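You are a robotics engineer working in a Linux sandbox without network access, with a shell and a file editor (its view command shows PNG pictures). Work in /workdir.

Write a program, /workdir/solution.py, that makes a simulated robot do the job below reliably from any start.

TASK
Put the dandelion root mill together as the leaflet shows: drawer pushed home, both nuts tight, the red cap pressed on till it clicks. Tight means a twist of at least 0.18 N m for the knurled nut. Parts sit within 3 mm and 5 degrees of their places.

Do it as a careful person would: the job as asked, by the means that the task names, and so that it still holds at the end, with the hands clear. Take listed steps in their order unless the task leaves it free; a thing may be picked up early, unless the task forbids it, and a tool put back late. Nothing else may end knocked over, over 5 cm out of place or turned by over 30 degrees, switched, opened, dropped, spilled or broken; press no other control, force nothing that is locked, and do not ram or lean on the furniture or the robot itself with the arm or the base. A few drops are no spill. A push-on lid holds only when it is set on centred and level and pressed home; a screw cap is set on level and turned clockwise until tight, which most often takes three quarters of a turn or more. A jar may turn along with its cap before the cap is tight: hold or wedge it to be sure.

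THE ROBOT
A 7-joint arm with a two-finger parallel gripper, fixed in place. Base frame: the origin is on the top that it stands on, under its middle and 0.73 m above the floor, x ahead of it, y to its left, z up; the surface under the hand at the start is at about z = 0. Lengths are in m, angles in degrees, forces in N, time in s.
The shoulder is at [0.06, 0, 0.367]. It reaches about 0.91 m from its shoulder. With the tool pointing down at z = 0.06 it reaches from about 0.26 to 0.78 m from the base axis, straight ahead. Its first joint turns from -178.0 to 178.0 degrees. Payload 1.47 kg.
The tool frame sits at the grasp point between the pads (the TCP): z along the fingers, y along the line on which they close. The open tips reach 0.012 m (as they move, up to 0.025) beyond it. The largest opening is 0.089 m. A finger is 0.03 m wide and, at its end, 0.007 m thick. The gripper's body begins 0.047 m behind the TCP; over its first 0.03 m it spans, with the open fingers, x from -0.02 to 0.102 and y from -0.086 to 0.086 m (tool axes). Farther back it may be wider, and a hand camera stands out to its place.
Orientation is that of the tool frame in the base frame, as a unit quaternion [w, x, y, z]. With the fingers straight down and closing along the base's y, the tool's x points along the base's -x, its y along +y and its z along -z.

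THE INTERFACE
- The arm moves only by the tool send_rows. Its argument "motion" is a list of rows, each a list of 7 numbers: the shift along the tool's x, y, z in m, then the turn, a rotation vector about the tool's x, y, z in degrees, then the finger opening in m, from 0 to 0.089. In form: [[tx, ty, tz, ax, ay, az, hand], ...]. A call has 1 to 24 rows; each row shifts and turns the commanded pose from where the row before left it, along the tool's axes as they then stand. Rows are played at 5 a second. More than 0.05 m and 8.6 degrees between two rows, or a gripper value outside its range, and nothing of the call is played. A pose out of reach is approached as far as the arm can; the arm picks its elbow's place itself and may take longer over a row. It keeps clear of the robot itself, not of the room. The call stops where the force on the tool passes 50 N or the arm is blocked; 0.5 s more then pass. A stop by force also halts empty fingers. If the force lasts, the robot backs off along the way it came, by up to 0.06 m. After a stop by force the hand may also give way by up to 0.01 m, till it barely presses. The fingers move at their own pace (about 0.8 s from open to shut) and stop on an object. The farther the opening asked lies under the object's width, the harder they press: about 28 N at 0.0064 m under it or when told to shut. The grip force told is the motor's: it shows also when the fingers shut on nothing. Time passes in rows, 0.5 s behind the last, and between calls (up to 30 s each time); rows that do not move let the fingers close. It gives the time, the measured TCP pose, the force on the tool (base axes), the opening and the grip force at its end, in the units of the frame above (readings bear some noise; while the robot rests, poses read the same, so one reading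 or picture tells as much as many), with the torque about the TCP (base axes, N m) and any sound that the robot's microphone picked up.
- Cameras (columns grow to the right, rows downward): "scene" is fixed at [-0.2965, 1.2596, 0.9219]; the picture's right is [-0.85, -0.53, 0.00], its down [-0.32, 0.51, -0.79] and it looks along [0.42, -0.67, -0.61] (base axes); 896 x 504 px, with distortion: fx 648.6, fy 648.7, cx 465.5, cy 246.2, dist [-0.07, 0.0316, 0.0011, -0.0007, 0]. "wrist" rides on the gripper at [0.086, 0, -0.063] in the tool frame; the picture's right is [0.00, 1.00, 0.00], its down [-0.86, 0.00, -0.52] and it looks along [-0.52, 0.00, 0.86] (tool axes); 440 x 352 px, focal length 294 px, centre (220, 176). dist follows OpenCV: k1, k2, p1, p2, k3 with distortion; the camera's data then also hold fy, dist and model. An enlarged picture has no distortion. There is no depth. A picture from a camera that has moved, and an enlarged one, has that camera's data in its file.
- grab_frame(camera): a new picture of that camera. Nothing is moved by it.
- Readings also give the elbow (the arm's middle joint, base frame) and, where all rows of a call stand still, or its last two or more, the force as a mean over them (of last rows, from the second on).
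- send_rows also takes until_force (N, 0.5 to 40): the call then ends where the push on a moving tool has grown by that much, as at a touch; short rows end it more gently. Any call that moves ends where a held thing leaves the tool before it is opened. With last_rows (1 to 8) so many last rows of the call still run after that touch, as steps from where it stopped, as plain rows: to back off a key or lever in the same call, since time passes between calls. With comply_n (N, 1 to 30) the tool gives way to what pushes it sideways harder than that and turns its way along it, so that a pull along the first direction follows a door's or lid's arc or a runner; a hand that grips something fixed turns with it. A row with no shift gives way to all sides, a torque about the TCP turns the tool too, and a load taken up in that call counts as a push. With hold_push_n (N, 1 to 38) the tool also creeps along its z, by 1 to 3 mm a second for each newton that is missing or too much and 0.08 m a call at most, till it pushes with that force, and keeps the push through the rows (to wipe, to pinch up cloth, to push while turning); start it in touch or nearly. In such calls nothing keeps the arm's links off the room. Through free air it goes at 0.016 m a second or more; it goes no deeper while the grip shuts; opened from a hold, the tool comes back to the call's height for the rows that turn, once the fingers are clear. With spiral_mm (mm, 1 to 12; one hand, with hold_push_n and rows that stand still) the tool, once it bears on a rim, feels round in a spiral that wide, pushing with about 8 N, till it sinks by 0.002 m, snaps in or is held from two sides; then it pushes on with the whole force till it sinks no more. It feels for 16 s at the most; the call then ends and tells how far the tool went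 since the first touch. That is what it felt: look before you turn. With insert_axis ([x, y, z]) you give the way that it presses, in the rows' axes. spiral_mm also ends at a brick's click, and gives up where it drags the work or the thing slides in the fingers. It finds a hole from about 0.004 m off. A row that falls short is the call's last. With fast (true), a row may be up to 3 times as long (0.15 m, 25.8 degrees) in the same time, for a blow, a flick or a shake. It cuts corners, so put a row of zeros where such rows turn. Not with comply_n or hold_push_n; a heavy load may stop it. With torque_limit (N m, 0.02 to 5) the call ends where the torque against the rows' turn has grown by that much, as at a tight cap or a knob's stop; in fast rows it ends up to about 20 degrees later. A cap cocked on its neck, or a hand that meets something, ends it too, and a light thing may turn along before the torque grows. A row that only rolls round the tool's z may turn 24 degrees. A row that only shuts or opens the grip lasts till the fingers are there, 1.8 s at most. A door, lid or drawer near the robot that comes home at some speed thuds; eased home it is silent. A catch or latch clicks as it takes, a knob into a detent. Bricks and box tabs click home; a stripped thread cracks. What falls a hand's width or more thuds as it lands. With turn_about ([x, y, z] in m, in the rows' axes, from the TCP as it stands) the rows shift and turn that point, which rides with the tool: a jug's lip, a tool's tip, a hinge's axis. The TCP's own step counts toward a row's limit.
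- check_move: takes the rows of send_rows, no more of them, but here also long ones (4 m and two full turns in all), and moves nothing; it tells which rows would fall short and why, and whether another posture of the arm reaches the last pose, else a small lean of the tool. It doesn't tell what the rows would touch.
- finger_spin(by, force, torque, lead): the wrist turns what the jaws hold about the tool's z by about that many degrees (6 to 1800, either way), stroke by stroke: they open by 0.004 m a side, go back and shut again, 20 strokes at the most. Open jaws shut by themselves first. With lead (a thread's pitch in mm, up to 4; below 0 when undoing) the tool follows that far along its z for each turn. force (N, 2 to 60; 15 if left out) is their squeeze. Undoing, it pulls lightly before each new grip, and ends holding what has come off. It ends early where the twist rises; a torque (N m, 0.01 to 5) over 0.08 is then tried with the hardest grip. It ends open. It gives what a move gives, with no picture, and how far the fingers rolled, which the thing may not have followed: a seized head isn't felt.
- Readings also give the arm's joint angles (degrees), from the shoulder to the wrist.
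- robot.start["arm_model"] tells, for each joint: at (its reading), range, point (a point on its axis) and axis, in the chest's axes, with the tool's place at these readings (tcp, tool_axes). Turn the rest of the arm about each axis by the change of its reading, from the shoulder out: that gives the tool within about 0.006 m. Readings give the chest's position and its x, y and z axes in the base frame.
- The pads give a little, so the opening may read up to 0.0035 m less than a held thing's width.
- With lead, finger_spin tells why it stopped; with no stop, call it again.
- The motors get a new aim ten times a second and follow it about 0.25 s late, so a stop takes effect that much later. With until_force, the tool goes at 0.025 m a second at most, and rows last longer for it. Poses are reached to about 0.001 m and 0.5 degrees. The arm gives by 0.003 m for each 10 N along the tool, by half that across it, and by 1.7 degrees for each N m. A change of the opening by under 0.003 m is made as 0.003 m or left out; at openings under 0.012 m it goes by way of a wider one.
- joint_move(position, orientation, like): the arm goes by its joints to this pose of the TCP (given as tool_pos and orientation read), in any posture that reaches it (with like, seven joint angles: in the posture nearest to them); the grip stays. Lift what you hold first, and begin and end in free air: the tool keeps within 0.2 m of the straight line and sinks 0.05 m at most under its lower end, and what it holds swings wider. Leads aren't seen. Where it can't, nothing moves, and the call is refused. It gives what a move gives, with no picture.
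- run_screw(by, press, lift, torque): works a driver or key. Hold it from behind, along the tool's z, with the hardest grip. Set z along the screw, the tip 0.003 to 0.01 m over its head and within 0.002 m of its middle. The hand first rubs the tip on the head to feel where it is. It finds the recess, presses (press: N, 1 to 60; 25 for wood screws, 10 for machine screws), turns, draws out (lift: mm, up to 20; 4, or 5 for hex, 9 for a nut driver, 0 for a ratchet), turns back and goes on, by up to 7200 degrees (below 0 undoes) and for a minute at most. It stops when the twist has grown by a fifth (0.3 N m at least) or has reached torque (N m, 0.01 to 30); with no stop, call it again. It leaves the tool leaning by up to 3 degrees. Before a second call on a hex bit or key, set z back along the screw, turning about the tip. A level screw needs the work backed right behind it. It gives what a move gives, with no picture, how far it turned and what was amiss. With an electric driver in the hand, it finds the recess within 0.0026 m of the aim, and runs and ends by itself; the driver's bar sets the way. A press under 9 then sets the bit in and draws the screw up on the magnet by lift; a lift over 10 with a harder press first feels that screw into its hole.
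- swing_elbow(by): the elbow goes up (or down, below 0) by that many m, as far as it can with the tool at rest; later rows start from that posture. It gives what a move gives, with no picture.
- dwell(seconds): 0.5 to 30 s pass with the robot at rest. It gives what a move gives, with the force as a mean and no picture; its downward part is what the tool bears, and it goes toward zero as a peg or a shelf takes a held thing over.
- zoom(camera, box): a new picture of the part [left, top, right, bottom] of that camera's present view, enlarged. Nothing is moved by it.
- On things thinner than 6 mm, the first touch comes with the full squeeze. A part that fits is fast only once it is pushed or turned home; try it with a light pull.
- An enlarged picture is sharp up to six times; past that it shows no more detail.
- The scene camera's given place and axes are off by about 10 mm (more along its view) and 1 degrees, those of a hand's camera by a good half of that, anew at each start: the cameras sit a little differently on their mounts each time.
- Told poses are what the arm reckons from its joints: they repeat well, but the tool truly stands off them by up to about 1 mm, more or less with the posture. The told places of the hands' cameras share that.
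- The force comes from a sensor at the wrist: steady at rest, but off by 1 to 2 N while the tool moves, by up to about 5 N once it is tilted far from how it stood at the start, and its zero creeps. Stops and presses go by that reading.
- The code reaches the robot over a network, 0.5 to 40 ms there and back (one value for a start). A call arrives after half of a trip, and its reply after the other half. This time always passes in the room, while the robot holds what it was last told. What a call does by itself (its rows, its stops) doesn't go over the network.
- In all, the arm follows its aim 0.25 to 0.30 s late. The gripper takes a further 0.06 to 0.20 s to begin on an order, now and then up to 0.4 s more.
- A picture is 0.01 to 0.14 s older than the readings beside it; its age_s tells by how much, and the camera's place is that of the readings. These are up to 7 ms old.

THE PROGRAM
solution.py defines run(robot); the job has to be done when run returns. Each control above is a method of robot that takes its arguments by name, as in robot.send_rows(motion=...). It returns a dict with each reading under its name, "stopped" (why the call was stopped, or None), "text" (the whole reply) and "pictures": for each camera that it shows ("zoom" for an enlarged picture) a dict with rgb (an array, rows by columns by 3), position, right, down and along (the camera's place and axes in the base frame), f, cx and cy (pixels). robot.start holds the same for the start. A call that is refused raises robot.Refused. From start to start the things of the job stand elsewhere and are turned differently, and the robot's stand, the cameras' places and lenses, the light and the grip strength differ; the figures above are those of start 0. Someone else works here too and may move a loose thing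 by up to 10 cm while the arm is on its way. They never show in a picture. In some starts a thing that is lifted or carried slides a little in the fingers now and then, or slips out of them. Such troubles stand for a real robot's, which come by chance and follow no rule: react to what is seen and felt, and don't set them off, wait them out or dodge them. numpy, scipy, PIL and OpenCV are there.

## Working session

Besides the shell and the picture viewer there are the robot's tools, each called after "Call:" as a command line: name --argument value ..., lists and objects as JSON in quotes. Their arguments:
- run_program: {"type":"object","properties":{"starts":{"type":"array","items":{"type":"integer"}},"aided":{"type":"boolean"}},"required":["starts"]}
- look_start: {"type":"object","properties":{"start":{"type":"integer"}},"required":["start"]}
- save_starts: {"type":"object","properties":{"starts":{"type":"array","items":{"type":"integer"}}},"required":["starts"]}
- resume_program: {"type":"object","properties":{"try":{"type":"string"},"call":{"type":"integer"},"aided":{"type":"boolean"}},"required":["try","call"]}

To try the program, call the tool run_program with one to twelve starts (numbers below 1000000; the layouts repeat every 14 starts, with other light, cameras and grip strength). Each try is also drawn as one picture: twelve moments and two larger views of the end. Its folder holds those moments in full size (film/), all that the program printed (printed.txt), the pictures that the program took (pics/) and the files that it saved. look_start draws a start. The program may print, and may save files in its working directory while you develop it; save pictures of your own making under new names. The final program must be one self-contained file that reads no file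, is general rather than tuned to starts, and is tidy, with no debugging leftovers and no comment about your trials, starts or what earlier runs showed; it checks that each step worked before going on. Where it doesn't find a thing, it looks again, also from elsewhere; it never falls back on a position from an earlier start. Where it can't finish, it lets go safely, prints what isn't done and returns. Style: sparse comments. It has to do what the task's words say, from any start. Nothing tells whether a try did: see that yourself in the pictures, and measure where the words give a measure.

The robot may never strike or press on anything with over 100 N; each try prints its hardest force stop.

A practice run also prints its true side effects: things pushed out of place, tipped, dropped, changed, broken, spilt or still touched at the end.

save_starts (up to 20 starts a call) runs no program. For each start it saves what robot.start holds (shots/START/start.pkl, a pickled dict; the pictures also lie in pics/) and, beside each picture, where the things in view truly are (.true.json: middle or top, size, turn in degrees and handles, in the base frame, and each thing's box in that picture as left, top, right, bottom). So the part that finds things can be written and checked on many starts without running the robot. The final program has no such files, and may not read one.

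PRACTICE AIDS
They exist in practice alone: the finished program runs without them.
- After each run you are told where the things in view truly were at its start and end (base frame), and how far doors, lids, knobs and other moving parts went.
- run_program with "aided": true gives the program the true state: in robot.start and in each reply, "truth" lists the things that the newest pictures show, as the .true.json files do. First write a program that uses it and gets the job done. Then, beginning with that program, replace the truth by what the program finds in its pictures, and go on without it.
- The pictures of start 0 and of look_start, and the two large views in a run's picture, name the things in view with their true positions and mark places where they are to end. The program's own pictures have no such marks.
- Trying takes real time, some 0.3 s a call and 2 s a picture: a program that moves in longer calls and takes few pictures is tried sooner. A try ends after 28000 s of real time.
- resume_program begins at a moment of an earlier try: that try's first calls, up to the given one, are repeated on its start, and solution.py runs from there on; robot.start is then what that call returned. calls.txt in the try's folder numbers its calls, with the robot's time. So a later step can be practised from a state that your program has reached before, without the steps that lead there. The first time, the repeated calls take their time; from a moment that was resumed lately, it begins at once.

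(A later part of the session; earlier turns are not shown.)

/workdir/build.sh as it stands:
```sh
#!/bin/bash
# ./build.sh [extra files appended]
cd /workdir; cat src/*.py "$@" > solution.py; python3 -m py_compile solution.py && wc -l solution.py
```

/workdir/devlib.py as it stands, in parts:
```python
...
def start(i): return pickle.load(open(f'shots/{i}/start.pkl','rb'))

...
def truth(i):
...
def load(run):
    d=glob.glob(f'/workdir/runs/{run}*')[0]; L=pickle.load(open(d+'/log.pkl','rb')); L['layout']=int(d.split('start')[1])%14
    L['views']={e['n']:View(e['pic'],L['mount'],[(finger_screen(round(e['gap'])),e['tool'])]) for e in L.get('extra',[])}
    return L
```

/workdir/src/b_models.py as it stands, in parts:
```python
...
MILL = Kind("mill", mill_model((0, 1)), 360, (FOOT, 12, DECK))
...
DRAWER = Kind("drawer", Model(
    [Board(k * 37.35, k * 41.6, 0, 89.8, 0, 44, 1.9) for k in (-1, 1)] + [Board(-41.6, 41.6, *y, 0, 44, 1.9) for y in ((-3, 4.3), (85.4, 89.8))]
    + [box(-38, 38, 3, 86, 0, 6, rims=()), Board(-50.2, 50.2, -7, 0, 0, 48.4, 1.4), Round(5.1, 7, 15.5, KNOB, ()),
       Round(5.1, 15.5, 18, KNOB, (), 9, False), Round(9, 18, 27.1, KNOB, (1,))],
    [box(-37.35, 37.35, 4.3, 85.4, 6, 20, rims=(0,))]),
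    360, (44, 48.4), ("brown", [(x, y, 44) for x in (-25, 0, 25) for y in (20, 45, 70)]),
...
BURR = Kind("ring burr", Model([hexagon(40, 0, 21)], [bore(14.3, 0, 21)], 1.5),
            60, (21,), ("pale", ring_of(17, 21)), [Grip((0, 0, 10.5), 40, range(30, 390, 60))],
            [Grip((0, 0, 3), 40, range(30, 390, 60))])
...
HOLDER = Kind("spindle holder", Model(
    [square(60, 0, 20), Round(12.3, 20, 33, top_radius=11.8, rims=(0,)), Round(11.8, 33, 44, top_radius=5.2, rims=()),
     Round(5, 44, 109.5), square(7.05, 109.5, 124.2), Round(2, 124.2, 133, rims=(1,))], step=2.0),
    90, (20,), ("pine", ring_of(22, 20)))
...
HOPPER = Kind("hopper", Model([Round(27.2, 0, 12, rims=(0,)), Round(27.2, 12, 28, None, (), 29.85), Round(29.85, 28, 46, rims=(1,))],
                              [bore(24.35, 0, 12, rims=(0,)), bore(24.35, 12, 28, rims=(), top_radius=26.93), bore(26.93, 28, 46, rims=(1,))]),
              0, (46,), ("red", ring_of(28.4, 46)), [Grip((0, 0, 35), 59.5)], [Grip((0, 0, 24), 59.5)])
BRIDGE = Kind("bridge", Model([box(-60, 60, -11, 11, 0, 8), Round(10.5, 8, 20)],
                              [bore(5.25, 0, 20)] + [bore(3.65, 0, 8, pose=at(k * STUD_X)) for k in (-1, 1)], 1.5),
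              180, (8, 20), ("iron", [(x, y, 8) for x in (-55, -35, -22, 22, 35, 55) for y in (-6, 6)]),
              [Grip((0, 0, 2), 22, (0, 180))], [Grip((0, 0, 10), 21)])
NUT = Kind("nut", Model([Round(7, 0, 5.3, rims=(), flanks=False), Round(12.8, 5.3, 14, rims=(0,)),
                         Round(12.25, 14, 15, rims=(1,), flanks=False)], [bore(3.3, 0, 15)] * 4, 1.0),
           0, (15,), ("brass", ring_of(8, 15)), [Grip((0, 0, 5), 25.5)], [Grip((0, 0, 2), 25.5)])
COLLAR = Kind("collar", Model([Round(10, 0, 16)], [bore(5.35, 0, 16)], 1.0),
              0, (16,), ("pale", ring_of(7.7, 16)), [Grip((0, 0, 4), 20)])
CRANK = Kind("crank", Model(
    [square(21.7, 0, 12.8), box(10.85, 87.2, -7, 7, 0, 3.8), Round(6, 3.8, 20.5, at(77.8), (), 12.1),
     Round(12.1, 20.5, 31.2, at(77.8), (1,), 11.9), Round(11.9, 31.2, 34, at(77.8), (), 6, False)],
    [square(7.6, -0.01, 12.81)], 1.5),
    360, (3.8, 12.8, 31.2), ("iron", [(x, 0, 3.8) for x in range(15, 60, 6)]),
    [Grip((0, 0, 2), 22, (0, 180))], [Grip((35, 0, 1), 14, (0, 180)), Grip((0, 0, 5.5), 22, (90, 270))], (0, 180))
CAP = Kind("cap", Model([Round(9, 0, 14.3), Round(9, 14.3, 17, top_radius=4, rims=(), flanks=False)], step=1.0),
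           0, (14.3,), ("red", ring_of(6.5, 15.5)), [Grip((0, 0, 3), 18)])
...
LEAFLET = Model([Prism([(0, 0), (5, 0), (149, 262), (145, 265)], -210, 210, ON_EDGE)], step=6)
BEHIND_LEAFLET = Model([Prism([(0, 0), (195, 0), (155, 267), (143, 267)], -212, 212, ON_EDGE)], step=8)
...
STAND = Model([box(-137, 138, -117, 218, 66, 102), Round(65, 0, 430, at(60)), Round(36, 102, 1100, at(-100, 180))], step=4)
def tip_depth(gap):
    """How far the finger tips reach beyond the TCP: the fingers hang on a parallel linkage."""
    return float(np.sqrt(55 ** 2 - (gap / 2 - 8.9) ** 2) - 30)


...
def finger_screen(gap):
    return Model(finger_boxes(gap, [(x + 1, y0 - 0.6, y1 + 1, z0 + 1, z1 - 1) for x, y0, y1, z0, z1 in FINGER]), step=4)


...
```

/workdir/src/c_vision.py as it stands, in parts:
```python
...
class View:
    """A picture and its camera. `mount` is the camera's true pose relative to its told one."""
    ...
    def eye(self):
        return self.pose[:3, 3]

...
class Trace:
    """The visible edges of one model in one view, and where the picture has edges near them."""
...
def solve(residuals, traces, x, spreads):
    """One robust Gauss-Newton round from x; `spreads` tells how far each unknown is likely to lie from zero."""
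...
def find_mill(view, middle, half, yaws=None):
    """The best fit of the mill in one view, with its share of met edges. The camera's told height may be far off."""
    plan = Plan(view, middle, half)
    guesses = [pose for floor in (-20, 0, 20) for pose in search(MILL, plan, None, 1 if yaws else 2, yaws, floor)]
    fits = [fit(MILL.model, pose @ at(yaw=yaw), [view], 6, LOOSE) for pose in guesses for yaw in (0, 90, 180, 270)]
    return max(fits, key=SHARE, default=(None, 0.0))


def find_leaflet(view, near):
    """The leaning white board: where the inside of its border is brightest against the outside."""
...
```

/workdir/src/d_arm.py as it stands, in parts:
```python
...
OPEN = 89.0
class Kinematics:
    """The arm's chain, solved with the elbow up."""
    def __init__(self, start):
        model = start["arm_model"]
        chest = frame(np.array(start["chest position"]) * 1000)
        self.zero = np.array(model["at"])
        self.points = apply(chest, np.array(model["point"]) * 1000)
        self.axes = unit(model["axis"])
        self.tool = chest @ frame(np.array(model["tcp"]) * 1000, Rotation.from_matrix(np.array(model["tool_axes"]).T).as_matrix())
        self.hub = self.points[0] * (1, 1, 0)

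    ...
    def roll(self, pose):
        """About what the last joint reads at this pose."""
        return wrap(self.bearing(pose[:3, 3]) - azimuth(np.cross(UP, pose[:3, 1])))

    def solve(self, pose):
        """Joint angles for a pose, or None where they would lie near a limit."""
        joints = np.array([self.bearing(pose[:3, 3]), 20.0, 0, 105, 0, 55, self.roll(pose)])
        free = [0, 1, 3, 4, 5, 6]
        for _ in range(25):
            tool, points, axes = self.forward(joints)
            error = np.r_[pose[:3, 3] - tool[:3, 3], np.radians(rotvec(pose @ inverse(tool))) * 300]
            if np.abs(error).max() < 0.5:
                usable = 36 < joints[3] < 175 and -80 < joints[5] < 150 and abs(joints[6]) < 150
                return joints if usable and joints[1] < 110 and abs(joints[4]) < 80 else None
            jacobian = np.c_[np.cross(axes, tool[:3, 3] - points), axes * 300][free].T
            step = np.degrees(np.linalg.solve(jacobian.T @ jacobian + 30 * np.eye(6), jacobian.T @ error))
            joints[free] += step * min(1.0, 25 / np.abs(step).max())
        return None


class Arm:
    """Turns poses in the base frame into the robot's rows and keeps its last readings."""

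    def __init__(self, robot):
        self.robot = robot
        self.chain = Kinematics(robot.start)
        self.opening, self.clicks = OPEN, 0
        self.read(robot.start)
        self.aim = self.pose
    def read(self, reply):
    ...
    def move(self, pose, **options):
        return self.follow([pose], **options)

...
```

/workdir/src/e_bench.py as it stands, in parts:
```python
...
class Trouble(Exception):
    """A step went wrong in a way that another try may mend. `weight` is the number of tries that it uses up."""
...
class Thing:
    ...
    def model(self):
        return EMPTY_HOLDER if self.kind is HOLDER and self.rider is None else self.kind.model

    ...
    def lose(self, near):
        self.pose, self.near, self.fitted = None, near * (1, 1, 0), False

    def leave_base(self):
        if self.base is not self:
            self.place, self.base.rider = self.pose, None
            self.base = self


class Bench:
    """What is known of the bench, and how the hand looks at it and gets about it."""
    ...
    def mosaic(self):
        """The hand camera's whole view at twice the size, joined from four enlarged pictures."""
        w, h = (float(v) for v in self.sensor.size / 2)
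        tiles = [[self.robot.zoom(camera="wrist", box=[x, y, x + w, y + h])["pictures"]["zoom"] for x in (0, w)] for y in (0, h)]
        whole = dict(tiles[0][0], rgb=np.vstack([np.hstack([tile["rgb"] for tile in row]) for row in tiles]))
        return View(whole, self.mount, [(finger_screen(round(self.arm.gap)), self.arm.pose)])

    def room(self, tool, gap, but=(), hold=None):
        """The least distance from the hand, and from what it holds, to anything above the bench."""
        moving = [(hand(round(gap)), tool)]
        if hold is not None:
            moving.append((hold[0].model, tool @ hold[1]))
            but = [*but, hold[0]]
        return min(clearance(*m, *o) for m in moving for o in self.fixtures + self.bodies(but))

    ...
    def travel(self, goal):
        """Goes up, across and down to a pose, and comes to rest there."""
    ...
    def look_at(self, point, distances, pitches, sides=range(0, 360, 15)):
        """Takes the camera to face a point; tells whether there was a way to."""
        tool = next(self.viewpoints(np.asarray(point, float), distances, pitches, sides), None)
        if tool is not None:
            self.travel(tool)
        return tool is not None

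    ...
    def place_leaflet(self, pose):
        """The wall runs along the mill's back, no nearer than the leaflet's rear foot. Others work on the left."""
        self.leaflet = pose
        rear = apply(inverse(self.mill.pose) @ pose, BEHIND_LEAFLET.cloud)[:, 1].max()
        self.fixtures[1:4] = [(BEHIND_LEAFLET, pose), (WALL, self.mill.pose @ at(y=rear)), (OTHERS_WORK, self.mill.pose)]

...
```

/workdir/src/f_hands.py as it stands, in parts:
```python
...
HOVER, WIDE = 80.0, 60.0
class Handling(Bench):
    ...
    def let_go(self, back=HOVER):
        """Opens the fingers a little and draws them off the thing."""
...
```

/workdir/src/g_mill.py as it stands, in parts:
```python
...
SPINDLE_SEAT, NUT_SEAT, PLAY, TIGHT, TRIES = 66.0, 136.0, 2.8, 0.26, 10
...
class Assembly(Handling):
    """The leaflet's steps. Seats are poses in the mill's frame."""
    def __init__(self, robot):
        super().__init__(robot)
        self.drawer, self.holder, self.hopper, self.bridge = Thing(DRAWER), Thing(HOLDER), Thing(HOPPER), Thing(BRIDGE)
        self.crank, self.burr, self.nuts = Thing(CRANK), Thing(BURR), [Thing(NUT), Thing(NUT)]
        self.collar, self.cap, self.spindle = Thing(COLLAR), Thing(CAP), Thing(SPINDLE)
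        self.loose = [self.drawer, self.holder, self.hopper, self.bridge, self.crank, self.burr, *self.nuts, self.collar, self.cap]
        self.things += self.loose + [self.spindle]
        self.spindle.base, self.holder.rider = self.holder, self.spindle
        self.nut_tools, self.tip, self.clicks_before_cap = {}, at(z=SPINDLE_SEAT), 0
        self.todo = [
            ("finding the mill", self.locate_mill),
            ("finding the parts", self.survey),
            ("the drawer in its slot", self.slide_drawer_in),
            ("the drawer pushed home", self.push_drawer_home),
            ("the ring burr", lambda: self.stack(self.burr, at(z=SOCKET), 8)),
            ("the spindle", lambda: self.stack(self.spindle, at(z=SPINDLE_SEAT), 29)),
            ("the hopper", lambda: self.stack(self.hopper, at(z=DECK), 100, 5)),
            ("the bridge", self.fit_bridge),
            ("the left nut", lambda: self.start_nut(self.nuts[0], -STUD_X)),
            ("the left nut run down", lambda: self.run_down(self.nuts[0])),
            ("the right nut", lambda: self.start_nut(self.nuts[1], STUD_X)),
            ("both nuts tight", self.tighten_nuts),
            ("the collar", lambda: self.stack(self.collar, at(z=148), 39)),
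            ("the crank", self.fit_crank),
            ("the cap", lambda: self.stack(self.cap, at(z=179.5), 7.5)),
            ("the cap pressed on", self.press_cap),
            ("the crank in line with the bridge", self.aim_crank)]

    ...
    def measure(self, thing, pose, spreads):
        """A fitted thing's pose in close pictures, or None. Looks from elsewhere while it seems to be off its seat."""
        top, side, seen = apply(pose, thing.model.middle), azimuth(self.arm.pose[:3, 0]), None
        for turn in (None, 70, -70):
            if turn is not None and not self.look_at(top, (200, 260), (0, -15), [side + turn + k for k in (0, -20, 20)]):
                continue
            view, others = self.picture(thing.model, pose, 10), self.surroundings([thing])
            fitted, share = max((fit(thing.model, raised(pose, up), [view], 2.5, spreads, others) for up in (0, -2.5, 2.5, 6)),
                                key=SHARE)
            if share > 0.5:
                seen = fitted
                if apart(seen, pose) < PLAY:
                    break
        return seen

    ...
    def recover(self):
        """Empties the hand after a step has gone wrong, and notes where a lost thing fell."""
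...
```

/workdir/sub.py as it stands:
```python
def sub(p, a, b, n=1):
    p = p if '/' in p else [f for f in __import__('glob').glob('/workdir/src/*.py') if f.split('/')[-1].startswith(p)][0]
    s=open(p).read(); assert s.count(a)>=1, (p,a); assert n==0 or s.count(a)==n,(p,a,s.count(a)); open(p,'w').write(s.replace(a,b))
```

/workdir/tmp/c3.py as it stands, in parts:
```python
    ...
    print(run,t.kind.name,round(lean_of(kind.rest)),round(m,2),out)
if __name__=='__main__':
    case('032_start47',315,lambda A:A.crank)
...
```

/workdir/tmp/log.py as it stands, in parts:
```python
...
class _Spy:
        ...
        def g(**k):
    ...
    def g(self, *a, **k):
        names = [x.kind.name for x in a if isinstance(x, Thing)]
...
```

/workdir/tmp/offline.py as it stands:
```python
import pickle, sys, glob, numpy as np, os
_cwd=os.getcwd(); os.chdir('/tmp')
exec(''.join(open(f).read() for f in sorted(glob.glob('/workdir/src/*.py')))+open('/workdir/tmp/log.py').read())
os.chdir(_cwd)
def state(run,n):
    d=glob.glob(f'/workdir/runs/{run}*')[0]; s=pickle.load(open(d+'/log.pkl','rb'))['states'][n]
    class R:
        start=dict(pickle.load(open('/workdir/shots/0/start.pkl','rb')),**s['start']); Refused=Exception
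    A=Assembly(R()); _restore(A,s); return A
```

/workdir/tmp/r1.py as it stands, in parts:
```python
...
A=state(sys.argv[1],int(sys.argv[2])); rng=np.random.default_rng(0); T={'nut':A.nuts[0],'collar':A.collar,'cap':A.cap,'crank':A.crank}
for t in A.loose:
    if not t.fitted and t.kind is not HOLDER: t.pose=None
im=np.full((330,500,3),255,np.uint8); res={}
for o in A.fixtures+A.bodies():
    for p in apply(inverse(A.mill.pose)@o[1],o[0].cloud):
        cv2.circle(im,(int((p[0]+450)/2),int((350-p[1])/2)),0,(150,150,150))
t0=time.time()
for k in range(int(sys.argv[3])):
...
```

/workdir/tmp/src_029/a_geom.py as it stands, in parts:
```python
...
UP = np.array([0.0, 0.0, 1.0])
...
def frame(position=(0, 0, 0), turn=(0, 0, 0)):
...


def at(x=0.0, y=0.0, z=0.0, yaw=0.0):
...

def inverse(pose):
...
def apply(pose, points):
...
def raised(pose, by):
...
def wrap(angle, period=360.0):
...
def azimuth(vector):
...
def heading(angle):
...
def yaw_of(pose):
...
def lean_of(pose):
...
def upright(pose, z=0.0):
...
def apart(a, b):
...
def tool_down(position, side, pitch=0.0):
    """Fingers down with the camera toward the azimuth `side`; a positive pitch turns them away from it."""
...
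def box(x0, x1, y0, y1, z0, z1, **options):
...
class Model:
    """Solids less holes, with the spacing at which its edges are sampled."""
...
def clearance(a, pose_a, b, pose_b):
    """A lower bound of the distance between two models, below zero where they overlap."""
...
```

View /workdir/runs/040_start78/film.png

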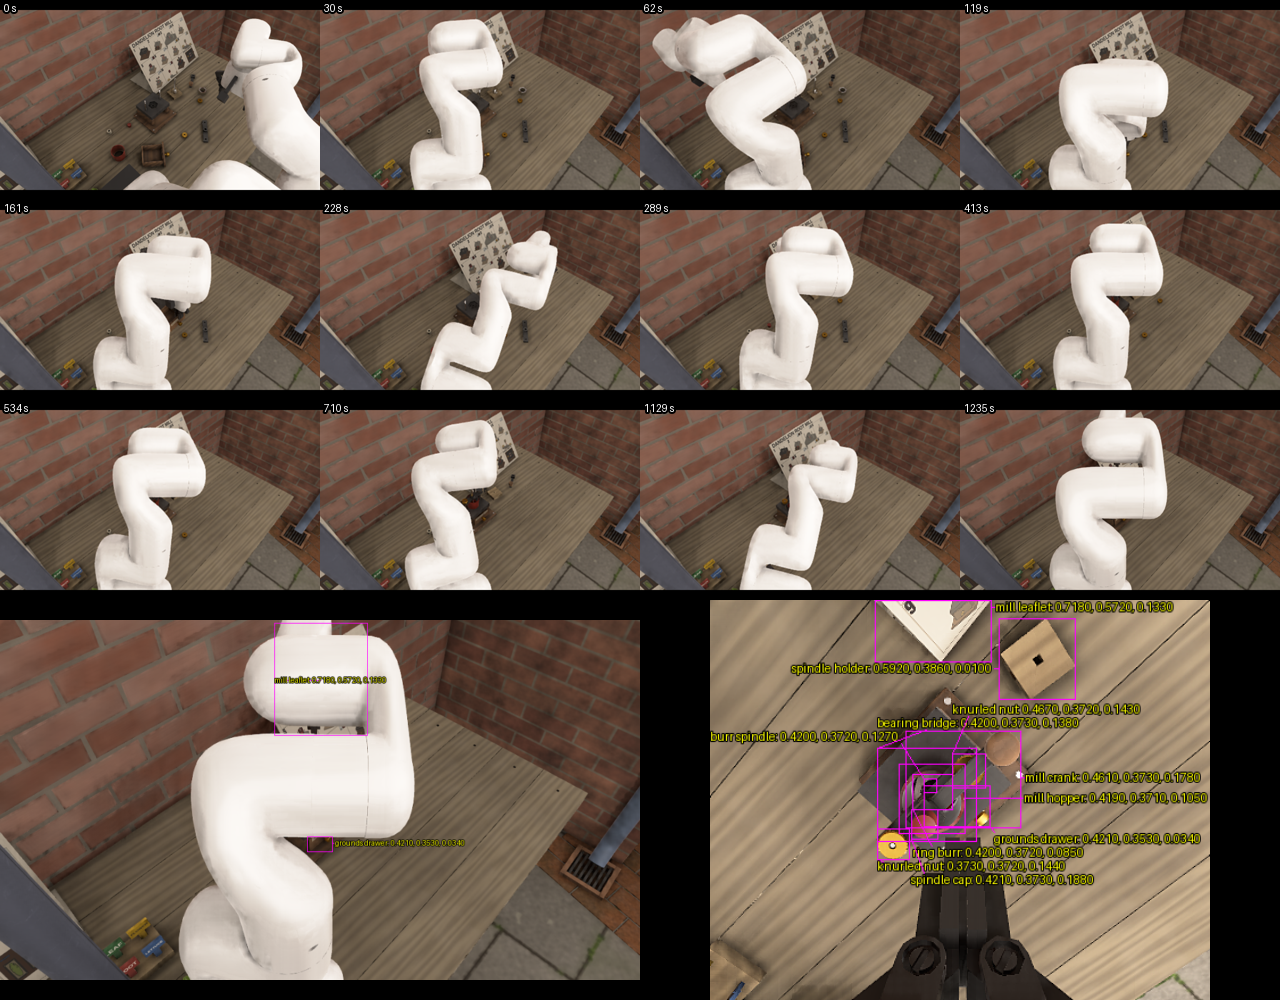

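```bash
cd /workdir && rm -rf runs/040_*/pics && cat > tmp/lay.py <<'EOF'
exec(open('/workdir/tmp/offline.py').read())
import collections
L={}
for d in sorted(glob.glob('runs/037_*')+glob.glob('runs/040_*')):
    k=int(d.split('start')[1])%14; s=pickle.load(open(d+'/log.pkl','rb'))['states']; n=sorted(s)[2]; L.setdefault(k,s[n])
pickle.dump(L,open('tmp/layouts.pkl','wb'))
for k in sorted(L):
    s=L[k]; m=s['things'][0]['place']; f=lambda p:(inverse(m)@p)
    hub=Kinematics(dict(pickle.load(open('shots/0/start.pkl','rb')),**s['start'])).hub
    kinds=[DRAWER,HOLDER,HOPPER,BRIDGE,CRANK,BURR,NUT,NUT,COLLAR,CAP]
    P=[apply(f(t['place']),kd.model.middle)[:2] for t,kd in zip(s['things'][1:11],kinds)]
    print(k,'mill',m[:2,3].round(),round(yaw_of(m)),'hub@',apply(inverse(m),hub)[:2].round(),'leaf',f(s['leaflet'])[:2,3].round(),round(yaw_of(f(s['leaflet']))),'hold',P[1].round(),round(wrap(yaw_of(f(s['things'][2]['place'])),90)))
    print('    ',' '.join(f"{kd.name[:3]}{p[0]:.0f},{p[1]:.0f}" for kd,p in zip(kinds,P) if kd is not HOLDER))
    gaps=[min(clearance(a.model,t['place'],b.model,u['place']) for u,b in zip(s['things'][:11],[MILL]+kinds) if u is not t) for t,a in zip(s['things'][1:11],kinds)]
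    print('     gaps',np.round(gaps), 'stand', round(min(clearance(a.model,t['place'],STAND,np.eye(4)) for t,a in zip(s['things'][1:11],kinds))), 'reach', round(max(np.linalg.norm(apply(m,(*p,0))-hub) for p in P)), round(min(np.linalg.norm(apply(m,(*p,0))-hub) for p in P)))
EOF
./py tmp/lay.py | tr -s ' ' | sed 's/\. / /g; s/\.\]/]/g'
```

```text
0 mill [373 429] -90 hub@ [ 426 -317] leaf [359 86] 1 hold [ 51 124] -15
 dra-163,-140 hop-141,116 bri290,26 cra94,-179 rin248,-79 nut329,-169 nut318,-83 col-272,-102 cap-292,-13
 gaps [34 20 37 72 47 30 59 30 60 66] stand 57 reach 780 177
1 mill [526 1] -45 hub@ [-327 -332] leaf [301 126] -1 hold [ 24 121] 5
 dra-321,100 hop-139,-127 bri176,88 cra187,-185 rin284,-41 nut310,-198 nut-62,-144 col-160,78 cap-3,-142
 gaps [75 23 35 33 57 82 57 37 51 37] stand 69 reach 677 278
2 mill [369 372] 0 hub@ [-309 -372] leaf [318 103] 3 hold [168 -20] 7
 dra-58,-240 hop-209,34 bri160,-133 cra284,-5 rin402,-212 nut320,-133 nut95,-272 col-362,-89 cap-281,-62
 gaps [69 46 52 46 61 75 67 69 61 61] stand 55 reach 729 284
3 mill [421 372] 0 hub@ [-361 -372] leaf [346 99] 5 hold [177 13] 2
 dra-171,-36 hop-118,-167 bri158,-253 cra-104,121 rin151,-148 nut61,-164 nut-40,-167 col-204,122 cap-284,-10
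 gaps [30 67 35 48 39 48 53 35 40 41] stand 44 reach 662 318
4 mill [421 371] 0 hub@ [-359 -373] leaf [288 120] 5 hold [131 45] -5
 dra-67,161 hop-194,51 bri120,-164 cra236,-14 rin218,-257 nut25,-139 nut345,-127 col-123,-214 cap3,-185
 gaps [ 37 18 41 42 30 50 29 90 104 29] stand 60 reach 746 285
5 mill [594 -69] -45 hub@ [-425 -330] leaf [222 117] 5 hold [185 5] -8
 dra-127,-227 hop-167,12 bri191,-172 cra61,-149 rin265,-106 nut56,-209 nut-80,-113 col-289,-78 cap-189,126
 gaps [ 41 45 57 28 36 28 36 16 102 69] stand 93 reach 725 286
6 mill [ 371 -369] -90 hub@ [-368 -312] leaf [264 136] -1 hold [161 6] -18
 dra-263,-127 hop35,-181 bri263,-3 cra326,-261 rin197,-195 nut242,88 nut237,-115 col-98,133 cap-151,-30
 gaps [63 35 66 24 67 51 24 41 43 62] stand 55 reach 730 213
7 mill [320 370] 0 hub@ [-259 -371] leaf [288 127] 0 hold [149 -6] 0
 dra-258,-86 hop-170,129 bri135,-118 cra254,-100 rin29,-164 nut17,-234 nut21,181 col-111,-97 cap-49,112
 gaps [61 18 57 18 43 38 38 58 22 39] stand 22 reach 619 286
8 mill [419 371] -1 hub@ [-356 -374] leaf [307 102] 2 hold [172 16] -8
 dra-159,-173 hop-263,-52 bri99,-249 cra312,10 rin291,-84 nut228,-117 nut12,-197 col-218,78 cap-127,36
 gaps [47 48 47 72 43 32 32 54 75 39] stand 49 reach 771 281
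9 mill [369 321] 0 hub@ [-310 -320] leaf [274 130] 1 hold [136 -3] 14
 dra-144,-174 hop-164,136 bri245,-127 cra286,71 rin70,-238 nut137,86 nut384,-53 col-165,-44 cap-317,141
 gaps [ 33 17 57 51 44 91 43 82 45 105] stand 34 reach 743 221
10 mill [420 372] 0 hub@ [-359 -374] leaf [351 135] 5 hold [180 21] 16
 dra-194,-102 hop-180,20 bri294,-96 cra-23,152 rin70,-193 nut144,-71 nut254,-263 col-82,-166 cap-23,-258
 gaps [34 35 34 71 34 51 35 97 42 78] stand 34 reach 709 318
11 mill [370 372] -1 hub@ [-306 -375] leaf [283 138] 1 hold [142 -6] 13
 dra-221,-102 hop-157,55 bri66,-195 cra174,-307 rin123,-88 nut351,-170 nut338,-37 col-47,-126 cap-22,-218
 gaps [ 57 23 48 41 41 19 106 106 31 46] stand 17 reach 727 285
12 mill [321 372] 0 hub@ [-258 -373] leaf [319 123] 5 hold [131 27] 2
 dra-249,73 hop-125,36 bri302,-159 cra240,3 rin180,-156 nut394,-26 nut24,-160 col9,-214 cap-274,-87
 gaps [41 21 18 38 31 38 87 33 33 77] stand 43 reach 739 286
13 mill [421 373] 0 hub@ [-359 -374] leaf [308 134] 1 hold [165 -18] 6
 dra-218,-95 hop-315,30 bri374,-105 cra329,30 rin95,-152 nut-106,-154 nut227,-95 col71,-251 cap-368,-114
 gaps [45 40 45 27 27 45 46 40 64 66] stand 21 reach 798 260
```

```bash
cd /workdir && python3 - <<'EOF'
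from sub import sub
sub('f', """        if thing.kind is not kind or apart(before, thing.pose) > 8""", """        if thing.base is not thing and thing.misses >= 4:
            thing.leave_base()
            thing.lose(thing.middle)
            return False
        if thing.kind is not kind or apart(before, thing.pose) > 8""")
EOF
cat > tmp/fuzz.py <<'EOF'
import pickle, sys, glob, numpy as np, time, collections, traceback
exec(''.join(open(f).read() for f in sorted(glob.glob('/workdir/src/*.py'))))
LAY = pickle.load(open('/workdir/tmp/layouts.pkl', 'rb')); START = pickle.load(open('/workdir/shots/0/start.pkl', 'rb'))
NOTE = []
class FakeArm(Arm):
    def follow(s, poses, step=40, turn=8, **o):
        A = s.A; last = s.aim
        for p in poses:
            j = s.chain.solve(p)
            if j is None: NOTE.append('noIK@' + A.now)
            else: s.joints = j
            if len(poses) > 2:
                r = A.room(p, round(max(s.gap, s.opening)), [A.target] if p is poses[-1] else [], None if A.held is None else (A.held, A.hold))
                if r < -1 and A.now != 'drawer in': NOTE.append(f'hit@{A.now}')
            last = p
        s.aim = s.pose = last; s.stopped = None
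        return True
    def dwell(s): pass
    def lift_elbow(s): pass
    def swing(s, p): s.aim = s.pose = p
    def fingers(s, o): s.opening = s.gap = float(np.clip(o, 0, OPEN))
    def spin(s, by, t): s.opening = s.gap = 38.5; return True
class Fake(Assembly):
    now, target = '', None
    def inspect(s, t): return True
    def check_hold(s): return True
    def measure_mill(s): return s.mill.pose
    def measure_tip(s, mill): return mill @ at(z=SPINDLE_SEAT)
    def measure(s, t, pose, sp): return pose
    def nut_height(s, n): return 0.5
    def holding(s): return s.held is not None
    def close_on(s, t, tool, g):
        s.target = t; s.arm.fingers(g.opening); s.arm.move(tool); s.arm.gap = g.width; s.arm.opening = g.width - 8
        s.held, s.hold, s.width = t, inverse(tool) @ t.pose, g.width; t.leave_base()
    def set_down(s, tool, back=HOVER):
        t = s.held; s.arm.move(tool); s.let_go(back); s.truth[t] = upright(t.pose)
    def lower(s, seat, entry, tolerance=3): s.arm.move(seat @ inverse(s.hold))
    def shift(s, t, h=False): NOTE.append('shift ' + t.kind.name); return Assembly.shift(s, t, h)
    def route(s, stops):
        r = Assembly.route(s, stops); s.free = r[1]; return r
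    def go(s, goal):
        Assembly.go(s, goal)
        if not s.free: NOTE.append('unfree@' + s.now)
    def plans(s, spots, distances):
        out = []
        for spot in spots:
            if s.look_at(spot, distances, (-25, -15, 0, 15)):
                s.arm.fingers(0); v = View(START['pictures']['wrist'], None, [(finger_screen(0), s.arm.pose)]); v.told = s.arm.pose @ s.lens; out.append(v)
        if len(spots) == 8: NOTE.append('round2')
        return out
    def spot(s, things, views, least):
        for t in things:
            others = s.fixtures + [(u.model, p) for u, p in s.truth.items() if u is not t and not u.fitted] + [(s.mill.model, s.mill.pose)]
            ok = any(Trace(v, t.model, s.truth[t], others).share > 0.7 and np.abs(s.truth[t][:2, 3] - v.eye[:2]).max() < 400 for v in views)
            t.pose = s.truth[t] if ok else None
        return [t for t in things if t.pose is None]
    def press_cap(s):
        tool = tool_down(apply(s.cap.pose, (0, 0, 17)), azimuth(s.arm.aim[:3, 0])) @ at(z=-tip_depth(0)); s.arm.fingers(0); s.travel(raised(tool, 15))
    def aim_crank(s):
        if not s.look_at(s.crank.middle, (230, 280), (-15, 0)): NOTE.append('no crank view')
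def make(seed):
    rng = np.random.default_rng(seed); lay = LAY[int(rng.integers(14))]
    class R: start = dict(START, **lay['start']); Refused = KeyError
    A = Fake(R()); A.arm.__class__ = FakeArm; A.arm.A = A; hub = A.arm.chain.hub
    while True:
        mill = lay['things'][0]['place']; yaw = round(yaw_of(mill) / 45) * 45
        if rng.random() < WILD:
            yaw = rng.choice([0, -45, -90, 45, 90]); h = np.array([rng.choice([-1, 1]) * rng.uniform(250, 430), -rng.uniform(300, 380), 0])
            mill = at(*(hub - apply(at(yaw=yaw), h))[:2], 0, yaw)
        else:
            mill = at(*(mill[:2, 3] + rng.choice([-50, 0, 0, 50], 2)), 0, yaw)
        d = mill[:3, 3] - hub
        if 410 < np.linalg.norm(d) < 560 and abs(azimuth(d)) < 80: break
    A.mill.pose = mill; A.place_leaflet(mill @ at(rng.uniform(220, 360), rng.uniform(86, 138), 0, rng.uniform(-2, 6))); A.truth = {}
    fixed = [(MILL.model, mill), (LEAFLET, A.leaflet)]
    for t in [A.holder] + [t for t in A.loose if t is not A.holder]:
        for _ in range(5000):
            if t is A.holder: p = mill @ at(*((rng.uniform(130, 186), rng.uniform(-20, 45)) if rng.random() < 0.85 else (rng.uniform(20, 55), 122)), 0, rng.uniform(-18, 18))
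            else: p = mill @ at(rng.uniform(-370, 405), rng.uniform(-310, 185), 0, rng.uniform(0, 360)) @ frame(-t.model.middle * (1, 1, 0))
            c = apply(p, t.model.middle); m = apply(inverse(mill), c)
            if not 175 < np.linalg.norm((c - hub)[:2]) < 800 or np.hypot(m[0], m[1] * 1.25) > 440: continue
            if t is not A.holder and clearance(t.model, p, BEHIND_LEAFLET, A.leaflet) < 8: continue
            if min(clearance(t.model, p, *o) for o in fixed + [(STAND, np.eye(4))] + [(u.model, q) for u, q in A.truth.items()]) > 16: break
        A.truth[t] = p
    A.arm.swing(tool_down(hub + heading(azimuth(d)) * 400 + UP * 380, azimuth(d)))
    return A
def play(A):
    for name, step in A.todo[1:]:
        A.now = name.replace('the ', '')[:9]
        for k in range(3):
            try:
                if k: A.recover()
                step(); break
            except Trouble as e: NOTE.append(f'TROUBLE {name}: {e}')
            except Exception: NOTE.append('CRASH ' + traceback.format_exc()[-300:]); return False
        else: return False
    return True
WILD = 0.35
if __name__ == '__main__':
    for seed in eval(sys.argv[1]):
        NOTE.clear(); t0 = time.time(); A = make(seed); ok = play(A); m = A.mill.pose
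        print(seed, 'ok' if ok else 'FAIL', f'yaw {yaw_of(m):.0f} hub@{apply(inverse(m), A.arm.chain.hub)[:2].round().astype(int)} {time.time() - t0:.0f}s', '; '.join(f'{k}' + (f' x{v}' if v > 1 else '') for k, v in collections.Counter(NOTE).items()), flush=True)
EOF
(timeout 400 ./py tmp/fuzz.py "range(0,12)" > tmp/fz0.txt 2>&1 &) ; timeout 400 ./py tmp/fuzz.py "range(12,24)" > tmp/fz1.txt 2>&1; sleep 5; cat tmp/fz0.txt tmp/fz1.txt | cut -c1-260
```

```text
0 ok yaw 0 hub@[-260 -371] 8s shift crank
1 ok yaw -90 hub@[-419 -311] 14s noIK@drawer in x4; unfree@drawer in; noIK@drawer pu; shift nut; shift collar
2 ok yaw -45 hub@[-267 -348] 10s shift cap
3 ok yaw 0 hub@[-355 -308] 10s shift bridge
4 ok yaw 0 hub@[-360 -422] 10s shift collar; shift crank; noIK@crank; unfree@crank
5 ok yaw 0 hub@[-359 -321] 9s shift nut
6 ok yaw -90 hub@[ 317 -379] 8s 
7 ok yaw 0 hub@[-360 -373] 9s shift bridge; shift nut
8 FAIL yaw 0 hub@[-360 -322] 19s round2 x2; TROUBLE the collar: the collar wasn't found; shift collar x2; TROUBLE the collar: the collar can't be reached x2
9 ok yaw -45 hub@[-391 -364] 11s round2; shift ring burr
10 ok yaw 0 hub@[-360 -322] 11s shift nut
11 ok yaw -45 hub@[-293 -295] 12s shift hopper; shift bridge; shift nut
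12 ok yaw 0 hub@[-359 -321] 11s shift ring burr; shift bridge
13 ok yaw 0 hub@[-311 -322] 12s shift collar; shift cap
14 ok yaw 0 hub@[-359 -322] 11s shift ring burr; shift collar; shift cap
15 ok yaw 0 hub@[-360 -323] 9s shift hopper
16 ok yaw 0 hub@[-260 -420] 15s round2; shift collar
17 ok yaw 0 hub@[-360 -422] 9s shift ring burr
18 FAIL yaw 0 hub@[-261 -422] 11s round2 x4; shift ring burr; shift collar; TROUBLE the crank: the crank wasn't found x3
19 ok yaw 0 hub@[-359 -371] 10s shift drawer; noIK@drawer in; shift collar
20 ok yaw 0 hub@[-261 -422] 8s shift nut
21 ok yaw 0 hub@[-411 -371] 9s shift crank
22 ok yaw 0 hub@[-310 -372] 10s shift cap
23 ok yaw -90 hub@[ 429 -313] 13s round2; shift drawer; noIK@drawer in x3; noIK@drawer pu; shift nut
```

```bash
cd /workdir && python3 - <<'EOF'
s=open('tmp/fuzz.py').read()
s=s.replace("        else: return False\n    return True","""        else:
            for t in A.loose:
                if not t.fitted and t.kind.name.split()[-1] in name and t in A.truth:
                    p = A.truth[t]; c = apply(p, t.model.middle)
                    NOTE.append(f"[m{apply(inverse(A.mill.pose), c)[:2].round().astype(int)} b{c[:2].round().astype(int)} r{np.linalg.norm((c - A.arm.chain.hub)[:2]):.0f} mill{clearance(t.model, p, MILL.model, A.mill.pose):.0f} leaf{clearance(t.model, p, BEHIND_LEAFLET, A.leaflet):.0f} stand{clearance(t.model, p, STAND, np.eye(4)):.0f} hold{clearance(t.model, p, HOLDER.model, A.holder.pose):.0f}]")
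            return False
    return True""")
open('tmp/fuzz.py','w').write(s)
EOF
(timeout 570 ./py tmp/fuzz.py "range(0,200,2)" > tmp/fz0.txt 2>&1 &) ; timeout 570 ./py tmp/fuzz.py "range(1,200,2)" > tmp/fz1.txt 2>&1; cat tmp/fz0.txt tmp/fz1.txt | wc -l; cat tmp/fz0.txt tmp/fz1.txt | grep FAIL | sed -E 's/shift [a-z ]+( x[0-9]+)?; //g; s/TROUBLE [a-z ]+: //g' | cut -c1-230; cat tmp/fz?.txt | grep -o "\(noIK\|unfree\|hit\)@[a-z ]*\|round2\|no crank view" | sed 's/ x$//' | sort | uniq -c | sort -rn | tr '\n' ';' | tr -s ' '
```

```text
110
8 FAIL yaw 0 hub@[-360 -322] 16s round2 x2; the collar wasn't found; the collar can't be reached x2; [m[-320 -126] b[100 197] r201 mill203 leaf471 stand50 hold397]
18 FAIL yaw 0 hub@[-261 -422] 12s round2 x4; the crank wasn't found x3; [m[-277 -225] b[ 44 197] r197 mill172 leaf374 stand35 hold370]
46 FAIL yaw 0 hub@[-260 -370] 14s round2 x3; the bridge wasn't found; the bridge can't be reached x2; hit@bridge x6; unfree@bridge x2; [m[-337 -182] b[-16 189] r204 mill192 leaf433 stand46 hold400]
54 FAIL yaw 0 hub@[-311 -371] 38s round2 x3; the hopper can't be reached x3; [m[-351 -167] b[ 20 205] r208 mill219 leaf445 stand20 hold430]
76 FAIL yaw 0 hub@[-310 -370] 6s round2 x4; the hopper wasn't found x3; [m[-346 -197] b[ 24 173] r177 mill229 leaf474 stand20 hold450]
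82 FAIL yaw 0 hub@[-310 -372] 8s round2; the ring burr can't be reached x3; [m[-339 -179] b[ 31 193] r196 mill230 leaf505 stand45 hold374]
96 FAIL yaw 0 hub@[-310 -321] 15s the collar can't be reached x3; [m[-366 -132] b[  4 190] r198 mill248 leaf466 stand50 hold488]
98 FAIL yaw 0 hub@[-411 -371] 10s round2; the drawer can't be reached x3; [m[-349 -173] b[121 199] r208 mill184 leaf376 stand18 hold361]
43 FAIL yaw 0 hub@[-310 -320] 5s round2 x4; the drawer wasn't found x3; [m[-272 -141] b[ 98 180] r184 mill101 leaf372 stand18 hold307]
65 FAIL yaw 0 hub@[-259 -372] 9s round2; the ring burr can't be reached x3; hit@ring burr x12; unfree@ring burr x4; [m[-321 -172] b[ -2 200] r210 mill211 leaf419 stand45 hold401]
77 FAIL yaw -90 hub@[ 429 -263] 12s round2; the ring burr can't be reached x3; [m[ 224 -257] b[ 66 205] r205 mill185 leaf221 stand45 hold329]
93 FAIL yaw 0 hub@[-410 -373] 17s round2; the hopper can't be reached x3; [m[-335 -214] b[136 159] r176 mill228 leaf460 stand20 hold467]
109 FAIL yaw 0 hub@[-260 -370] 15s round2 x2; the bridge wasn't found; the bridge can't be reached x2; [m[-315 -172] b[  5 199] r206 mill168 leaf383 stand46 hold373]
 26 round2; 8 noIK@drawer in; 7 noIK@drawer pu; 2 unfree@right nut; 2 unfree@finding p; 2 noIK@right nut; 2 noIK@finding p; 2 noIK@crank; 1 unfree@ring burr; 1 unfree@drawer in; 1 unfree@crank; 1 unfree@bridge; 1 hit@ring burr; 1 hit@bridge;
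```

```bash
cd /workdir && python3 - <<'EOF'
s=open('tmp/fuzz.py').read()
s=s.replace("            if t is not A.holder and clearance(t.model, p, BEHIND","            if clearance(t.model, p, FOOTPRINT, np.eye(4)) < 5: continue\n            if t is not A.holder and clearance(t.model, p, BEHIND")
s=s.replace("NOTE = []","NOTE = []; FOOTPRINT = Model([box(-137, 138, -117, 218, -50, 200)], step=4)")
s=s.replace("            if j is None: NOTE.append('noIK@' + A.now)","            if j is None: NOTE.append('noIK@' + A.now + f' {sys._getframe(2).f_code.co_name} roll{s.chain.roll(p):.0f} r{np.linalg.norm((p[:3, 3] - s.chain.hub)[:2]):.0f} z{p[2, 3]:.0f}' * (not any(n.startswith('noIK@' + A.now) for n in NOTE)))")
open('tmp/fuzz.py','w').write(s)
EOF
(timeout 570 ./py tmp/fuzz.py "range(0,200,2)" > tmp/fz0.txt 2>&1 &) ; timeout 570 ./py tmp/fuzz.py "range(1,200,2)" > tmp/fz1.txt 2>&1; cat tmp/fz0.txt tmp/fz1.txt | wc -l; cat tmp/fz0.txt tmp/fz1.txt | grep "FAIL\|TROUB\|noIK\|unfree\|hit@\|view" | sed -E 's/shift [a-z ]+( x[0-9]+)?(; |$)//g; s/TROUBLE [a-z ]+: //g; s/round2( x[0-9])?; //' | cut -c1-230
```

```text
135
4 ok yaw 0 hub@[-360 -422] 9s noIK@crank go roll4 r558 z95; unfree@crank
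42 ok yaw -45 hub@[-364 -366] 9s noIK@finding p go roll-118 r735 z269; unfree@finding p; noIK@crank go roll-4 r589 z64; 
84 ok yaw 0 hub@[-309 -321] 9s noIK@drawer in go roll-42 r240 z119; 
90 ok yaw 0 hub@[-309 -271] 10s noIK@drawer in play roll-151 r376 z71; noIK@drawer in x2; noIK@drawer pu go roll-151 r376 z174; 
100 ok yaw 0 hub@[-410 -322] 8s noIK@drawer in play roll-152 r489 z71; noIK@drawer in x2; noIK@drawer pu go roll-152 r489 z174; 
114 ok yaw 0 hub@[-309 -372] 8s noIK@drawer in go roll25 r715 z208; 
122 ok yaw 0 hub@[-261 -322] 8s noIK@ring burr go roll58 r186 z90
124 ok yaw 0 hub@[-311 -372] 11s noIK@drawer in go roll30 r240 z120; 
1 ok yaw -90 hub@[-419 -311] 12s noIK@drawer in go roll-159 r469 z176; unfree@drawer in; noIK@drawer in x3; noIK@drawer pu go roll-153 r492 z174; 
19 ok yaw 0 hub@[-359 -371] 8s noIK@drawer in go roll51 r716 z198; 
37 ok yaw 0 hub@[-309 -372] 9s noIK@hopper go roll44 r182 z108; 
67 ok yaw -90 hub@[-304 -348] 14s noIK@right nut go roll0 r337 z179; noIK@right nut; unfree@right nut; 
69 ok yaw -90 hub@[ 429 -313] 10s noIK@drawer in play roll151 r466 z71; noIK@drawer in x2; noIK@drawer pu go roll151 r466 z174; 
77 ok yaw -90 hub@[ 429 -263] 7s noIK@crank go roll5 r464 z63
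101 ok yaw 0 hub@[-411 -321] 8s noIK@drawer in play roll-152 r489 z71; noIK@drawer in x2; noIK@drawer pu go roll-152 r489 z174
111 ok yaw -90 hub@[-424 -320] 8s noIK@drawer in play roll-153 r501 z71; noIK@drawer in x2; noIK@drawer pu go roll-153 r501 z174; 
117 ok yaw -45 hub@[-364 -295] 8s noIK@drawer in play roll-152 r435 z71; noIK@drawer in x2; noIK@drawer pu go roll-152 r435 z174; 
119 ok yaw -45 hub@[-426 -329] 8s noIK@drawer in play roll-152 r506 z71; noIK@drawer in x2; noIK@drawer pu go roll-152 r506 z174; 
127 ok yaw 0 hub@[-414 -325] 9s noIK@drawer in play roll-151 r494 z71; noIK@drawer in x2; noIK@drawer pu go roll-151 r494 z174; 
135 ok yaw -90 hub@[-428 -318] 7s noIK@drawer in play roll-153 r503 z71; noIK@drawer in x2; noIK@drawer pu go roll-153 r503 z174; 
```

```bash
cd /workdir && cat > tmp/fz2.py <<'EOF'
import sys; sys.argv=['x']
src=open('/workdir/tmp/fuzz.py').read().split("if __name__")[0]; exec(src)
print(np.round(START['arm_model']['range']).tolist())
import inspect as I, textwrap
code=open('/workdir/src/d_arm.py').read(); a=code.index('    def solve('); b=code.index('class Arm')
exec(textwrap.dedent(code[a:b]).replace('def solve','def raw').replace('return joints if usable and joints[1] < 110 and abs(joints[4]) < 80 else None','return joints'))
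f0=FakeArm.follow
def f1(s,poses,**o):
    bad=[k for k,p in enumerate(poses) if s.chain.solve(p) is None]
    if bad:
        st=[]; f=sys._getframe(1)
        while f.f_code.co_name!='play': st.append(f.f_code.co_name); f=f.f_back
        j=raw(s.chain,poses[bad[0]]); print('  ',s.A.now,'<'.join(st[2:5]),bad,len(poses),'lean',round(180-lean_of(poses[bad[0]])),None if j is None else j.round().astype(int))
    return f0(s,poses,**o)
FakeArm.follow=f1
for seed in (4,42,77,84,124,122,37,114,19,67):
    print(seed); play(make(seed))
EOF
./py tmp/fz2.py | cut -c1-170
```

```text
[[-175.0, 175.0], [-116.0, 118.0], [-175.0, 175.0], [-3.0, 181.0], [-175.0, 175.0], [-95.0, 178.0], [-175.0, 175.0]]
4
   crank travel<put_aside<shift [23] 25 lean 25 None
42
   finding p travel<look_at<plans [32] 34 lean 15 [  -8   62    0   33  -14   79 -111]
   crank travel<put_aside<shift [7] 8 lean 25 None
77
   crank travel<put_aside<shift [10] 11 lean 15 None
84
   drawer in travel<line_up<slide_drawer_in [0] 16 lean 0 [ 42 -14   0 175   0  19 -42]
124
   drawer in travel<line_up<slide_drawer_in [0] 7 lean 0 [ 26 -15   0 175   0  19  30]
122
   ring burr travel<put_aside<shift [0] 14 lean 15 [  2  -8   0 176  30  24  24]
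37
   hopper travel<put_aside<shift [0] 7 lean 15 [ 38 -15   0 176  18  32  22]
114
   drawer in travel<line_up<slide_drawer_in [0] 28 lean 0 [24 65  0 36  0 79 25]
19
   drawer in travel<put_aside<shift [0] 18 lean 0 [19 66  0 36  0 78 51]
67
   right nut travel<take<fetch [0, 1] 17 lean 35 [-19  -9   0 181   0 -27   0]
```

```bash
cd /workdir && python3 - <<'EOF'
from sub import sub
sub('e', '''        """The mill and the leaflet as the fixed camera shows them; the arm moves aside if it hides them."""
        for bearing in (None, 0, 70, -70):
            if bearing is not None:
                self.arm.swing(tool_down(self.arm.chain.hub + heading(bearing) * 300 + UP * 420, bearing))
            scene = View(self.robot.grab_frame(camera="scene")["pictures"]["scene"])
            mill, share = find_mill(scene, (350, 0), 650)
            leaflet = find_leaflet(scene, mill[:3, 3]) if share > 0.55 else None
            if leaflet is not None:
                return upright(mill), upright(leaflet)
        raise Trouble("the mill's base and its leaflet weren't found")
''', '''        """The mill and the leaflet, from the first overview that shows both."""
        for view in self.overviews():
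            mill, share = find_mill(view, (350, 0), 650)
            leaflet = find_leaflet(view, mill[:3, 3]) if share > 0.55 else None
            if leaflet is not None:
                return upright(mill), upright(leaflet)
        raise Trouble("the mill's base and its leaflet weren't found", 4)
''')
sub('e', '''    def sight_mill(self):
''', '''    def overviews(self):
        """The fixed camera's pictures, with the arm moved aside as it may hide things; then the hand's from high up."""
        for bearing in (None, 0, 70, -70):
            if bearing is not None:
                self.arm.swing(tool_down(self.arm.chain.hub + heading(bearing) * 300 + UP * 420, bearing))
            yield View(self.robot.grab_frame(camera="scene")["pictures"]["scene"])
        for bearing in range(-75, 76, 25):
            self.arm.swing(tool_down(self.arm.chain.hub + heading(bearing) * 400 + UP * 520, bearing, -55))
            yield self.mosaic()

    def sight_mill(self):
''')
EOF
cat > tmp/noscene.py <<'EOF'


_ov = Bench.overviews
def _ov2(self):
    for k, v in enumerate(_ov(self)):
        if k >= 4:
            m, share = find_mill(v, (350, 0), 650); l = find_leaflet(v, m[:3, 3]) if share > 0.55 else None
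            print(k - 4, round(share, 2), *([] if share < 0.55 else [m[:2, 3].round(), round(yaw_of(m))]), *([] if l is None else [apply(l, (0, 75, 0))[:2].round(), round(yaw_of(l))]), end=' | ')
            _S.setdefault('views', []).append(v)
    print(); yield from _S['views']
Bench.overviews = _ov2
_i2 = Assembly.__init__
def _i3(self, robot):
    _i2(self, robot); del self.todo[1:]
Assembly.__init__ = _i3
EOF
./build.sh tmp/log.py tmp/noscene.py; ./py - <<'EOF'
import pickle, numpy as np, solution as S
c=S.Kinematics(pickle.load(open('shots/0/start.pkl','rb')))
print([c.solve(S.tool_down(c.hub+S.heading(b)*400+S.UP*520,b,-55)).round() for b in (-75,0)], c.solve(S.tool_down(c.hub+S.heading(0)*300+S.UP*420,0)).round())
EOF
rm -f log.txt
```

```text
1983 solution.py
[array([-75., -52.,   0., 153.,  -0.,  24.,   0.]), array([ -0., -52.,   0., 153.,  -0.,  24.,   0.])] [  0. -35.   0. 133.   0.  82.   0.]
```

```bash
cd /workdir && ./py - <<'EOF'
import pickle, numpy as np, solution as S
c=S.Kinematics(pickle.load(open('shots/0/start.pkl','rb')))
for r,z,p in ((380,420,0),(470,520,-35),(480,560,-35),(480,600,-40),(500,560,-40),(480,620,-35),(460,620,-30)):
    t=S.tool_down(c.hub+S.heading(0)*r+S.UP*z,0,p); j=c.solve(t); eye=S.apply(t,(86,0,-63))-c.hub; a=-p-31
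    print(r,z,p,None if j is None else j.round(), 'eye',eye.round(), 'bench',round(eye[0]+eye[2]*np.tan(np.radians(a-31))),round(eye[0]+eye[2]*np.tan(np.radians(a+31))),'top',round(eye[0]+(eye[2]-265)*np.tan(np.radians(a+31))))
EOF
rm -f log.txt
```

```text
380 420 0 [ -0. -19.   0. 121.   0.  78.   0.] eye [466.   0. 483.] bench -442 466 top 466
470 520 -35 [ -0. -27.   0. 125.  -0.  46.   0.] eye [504.   0. 621.] bench 188 939 top 754
480 560 -35 [ -0. -24.   0. 116.  -0.  52.   0.] eye [514.   0. 661.] bench 178 977 top 792
480 600 -40 [ -0. -25.   0. 114.  -0.  51.   0.] eye [505.   0. 704.] bench 221 1096 top 873
500 560 -40 [ -0. -23.   0. 119.  -0.  44.   0.] eye [525.   0. 664.] bench 257 1082 top 860
480 620 -35 [ -0. -21.   0. 104.  -0.  62.   0.] eye [514.   0. 721.] bench 147 1019 top 834
460 620 -30 [  0. -20.   0. 100.  -0.  70.   0.] eye [503.   0. 718.] bench 55 917 top 764
```

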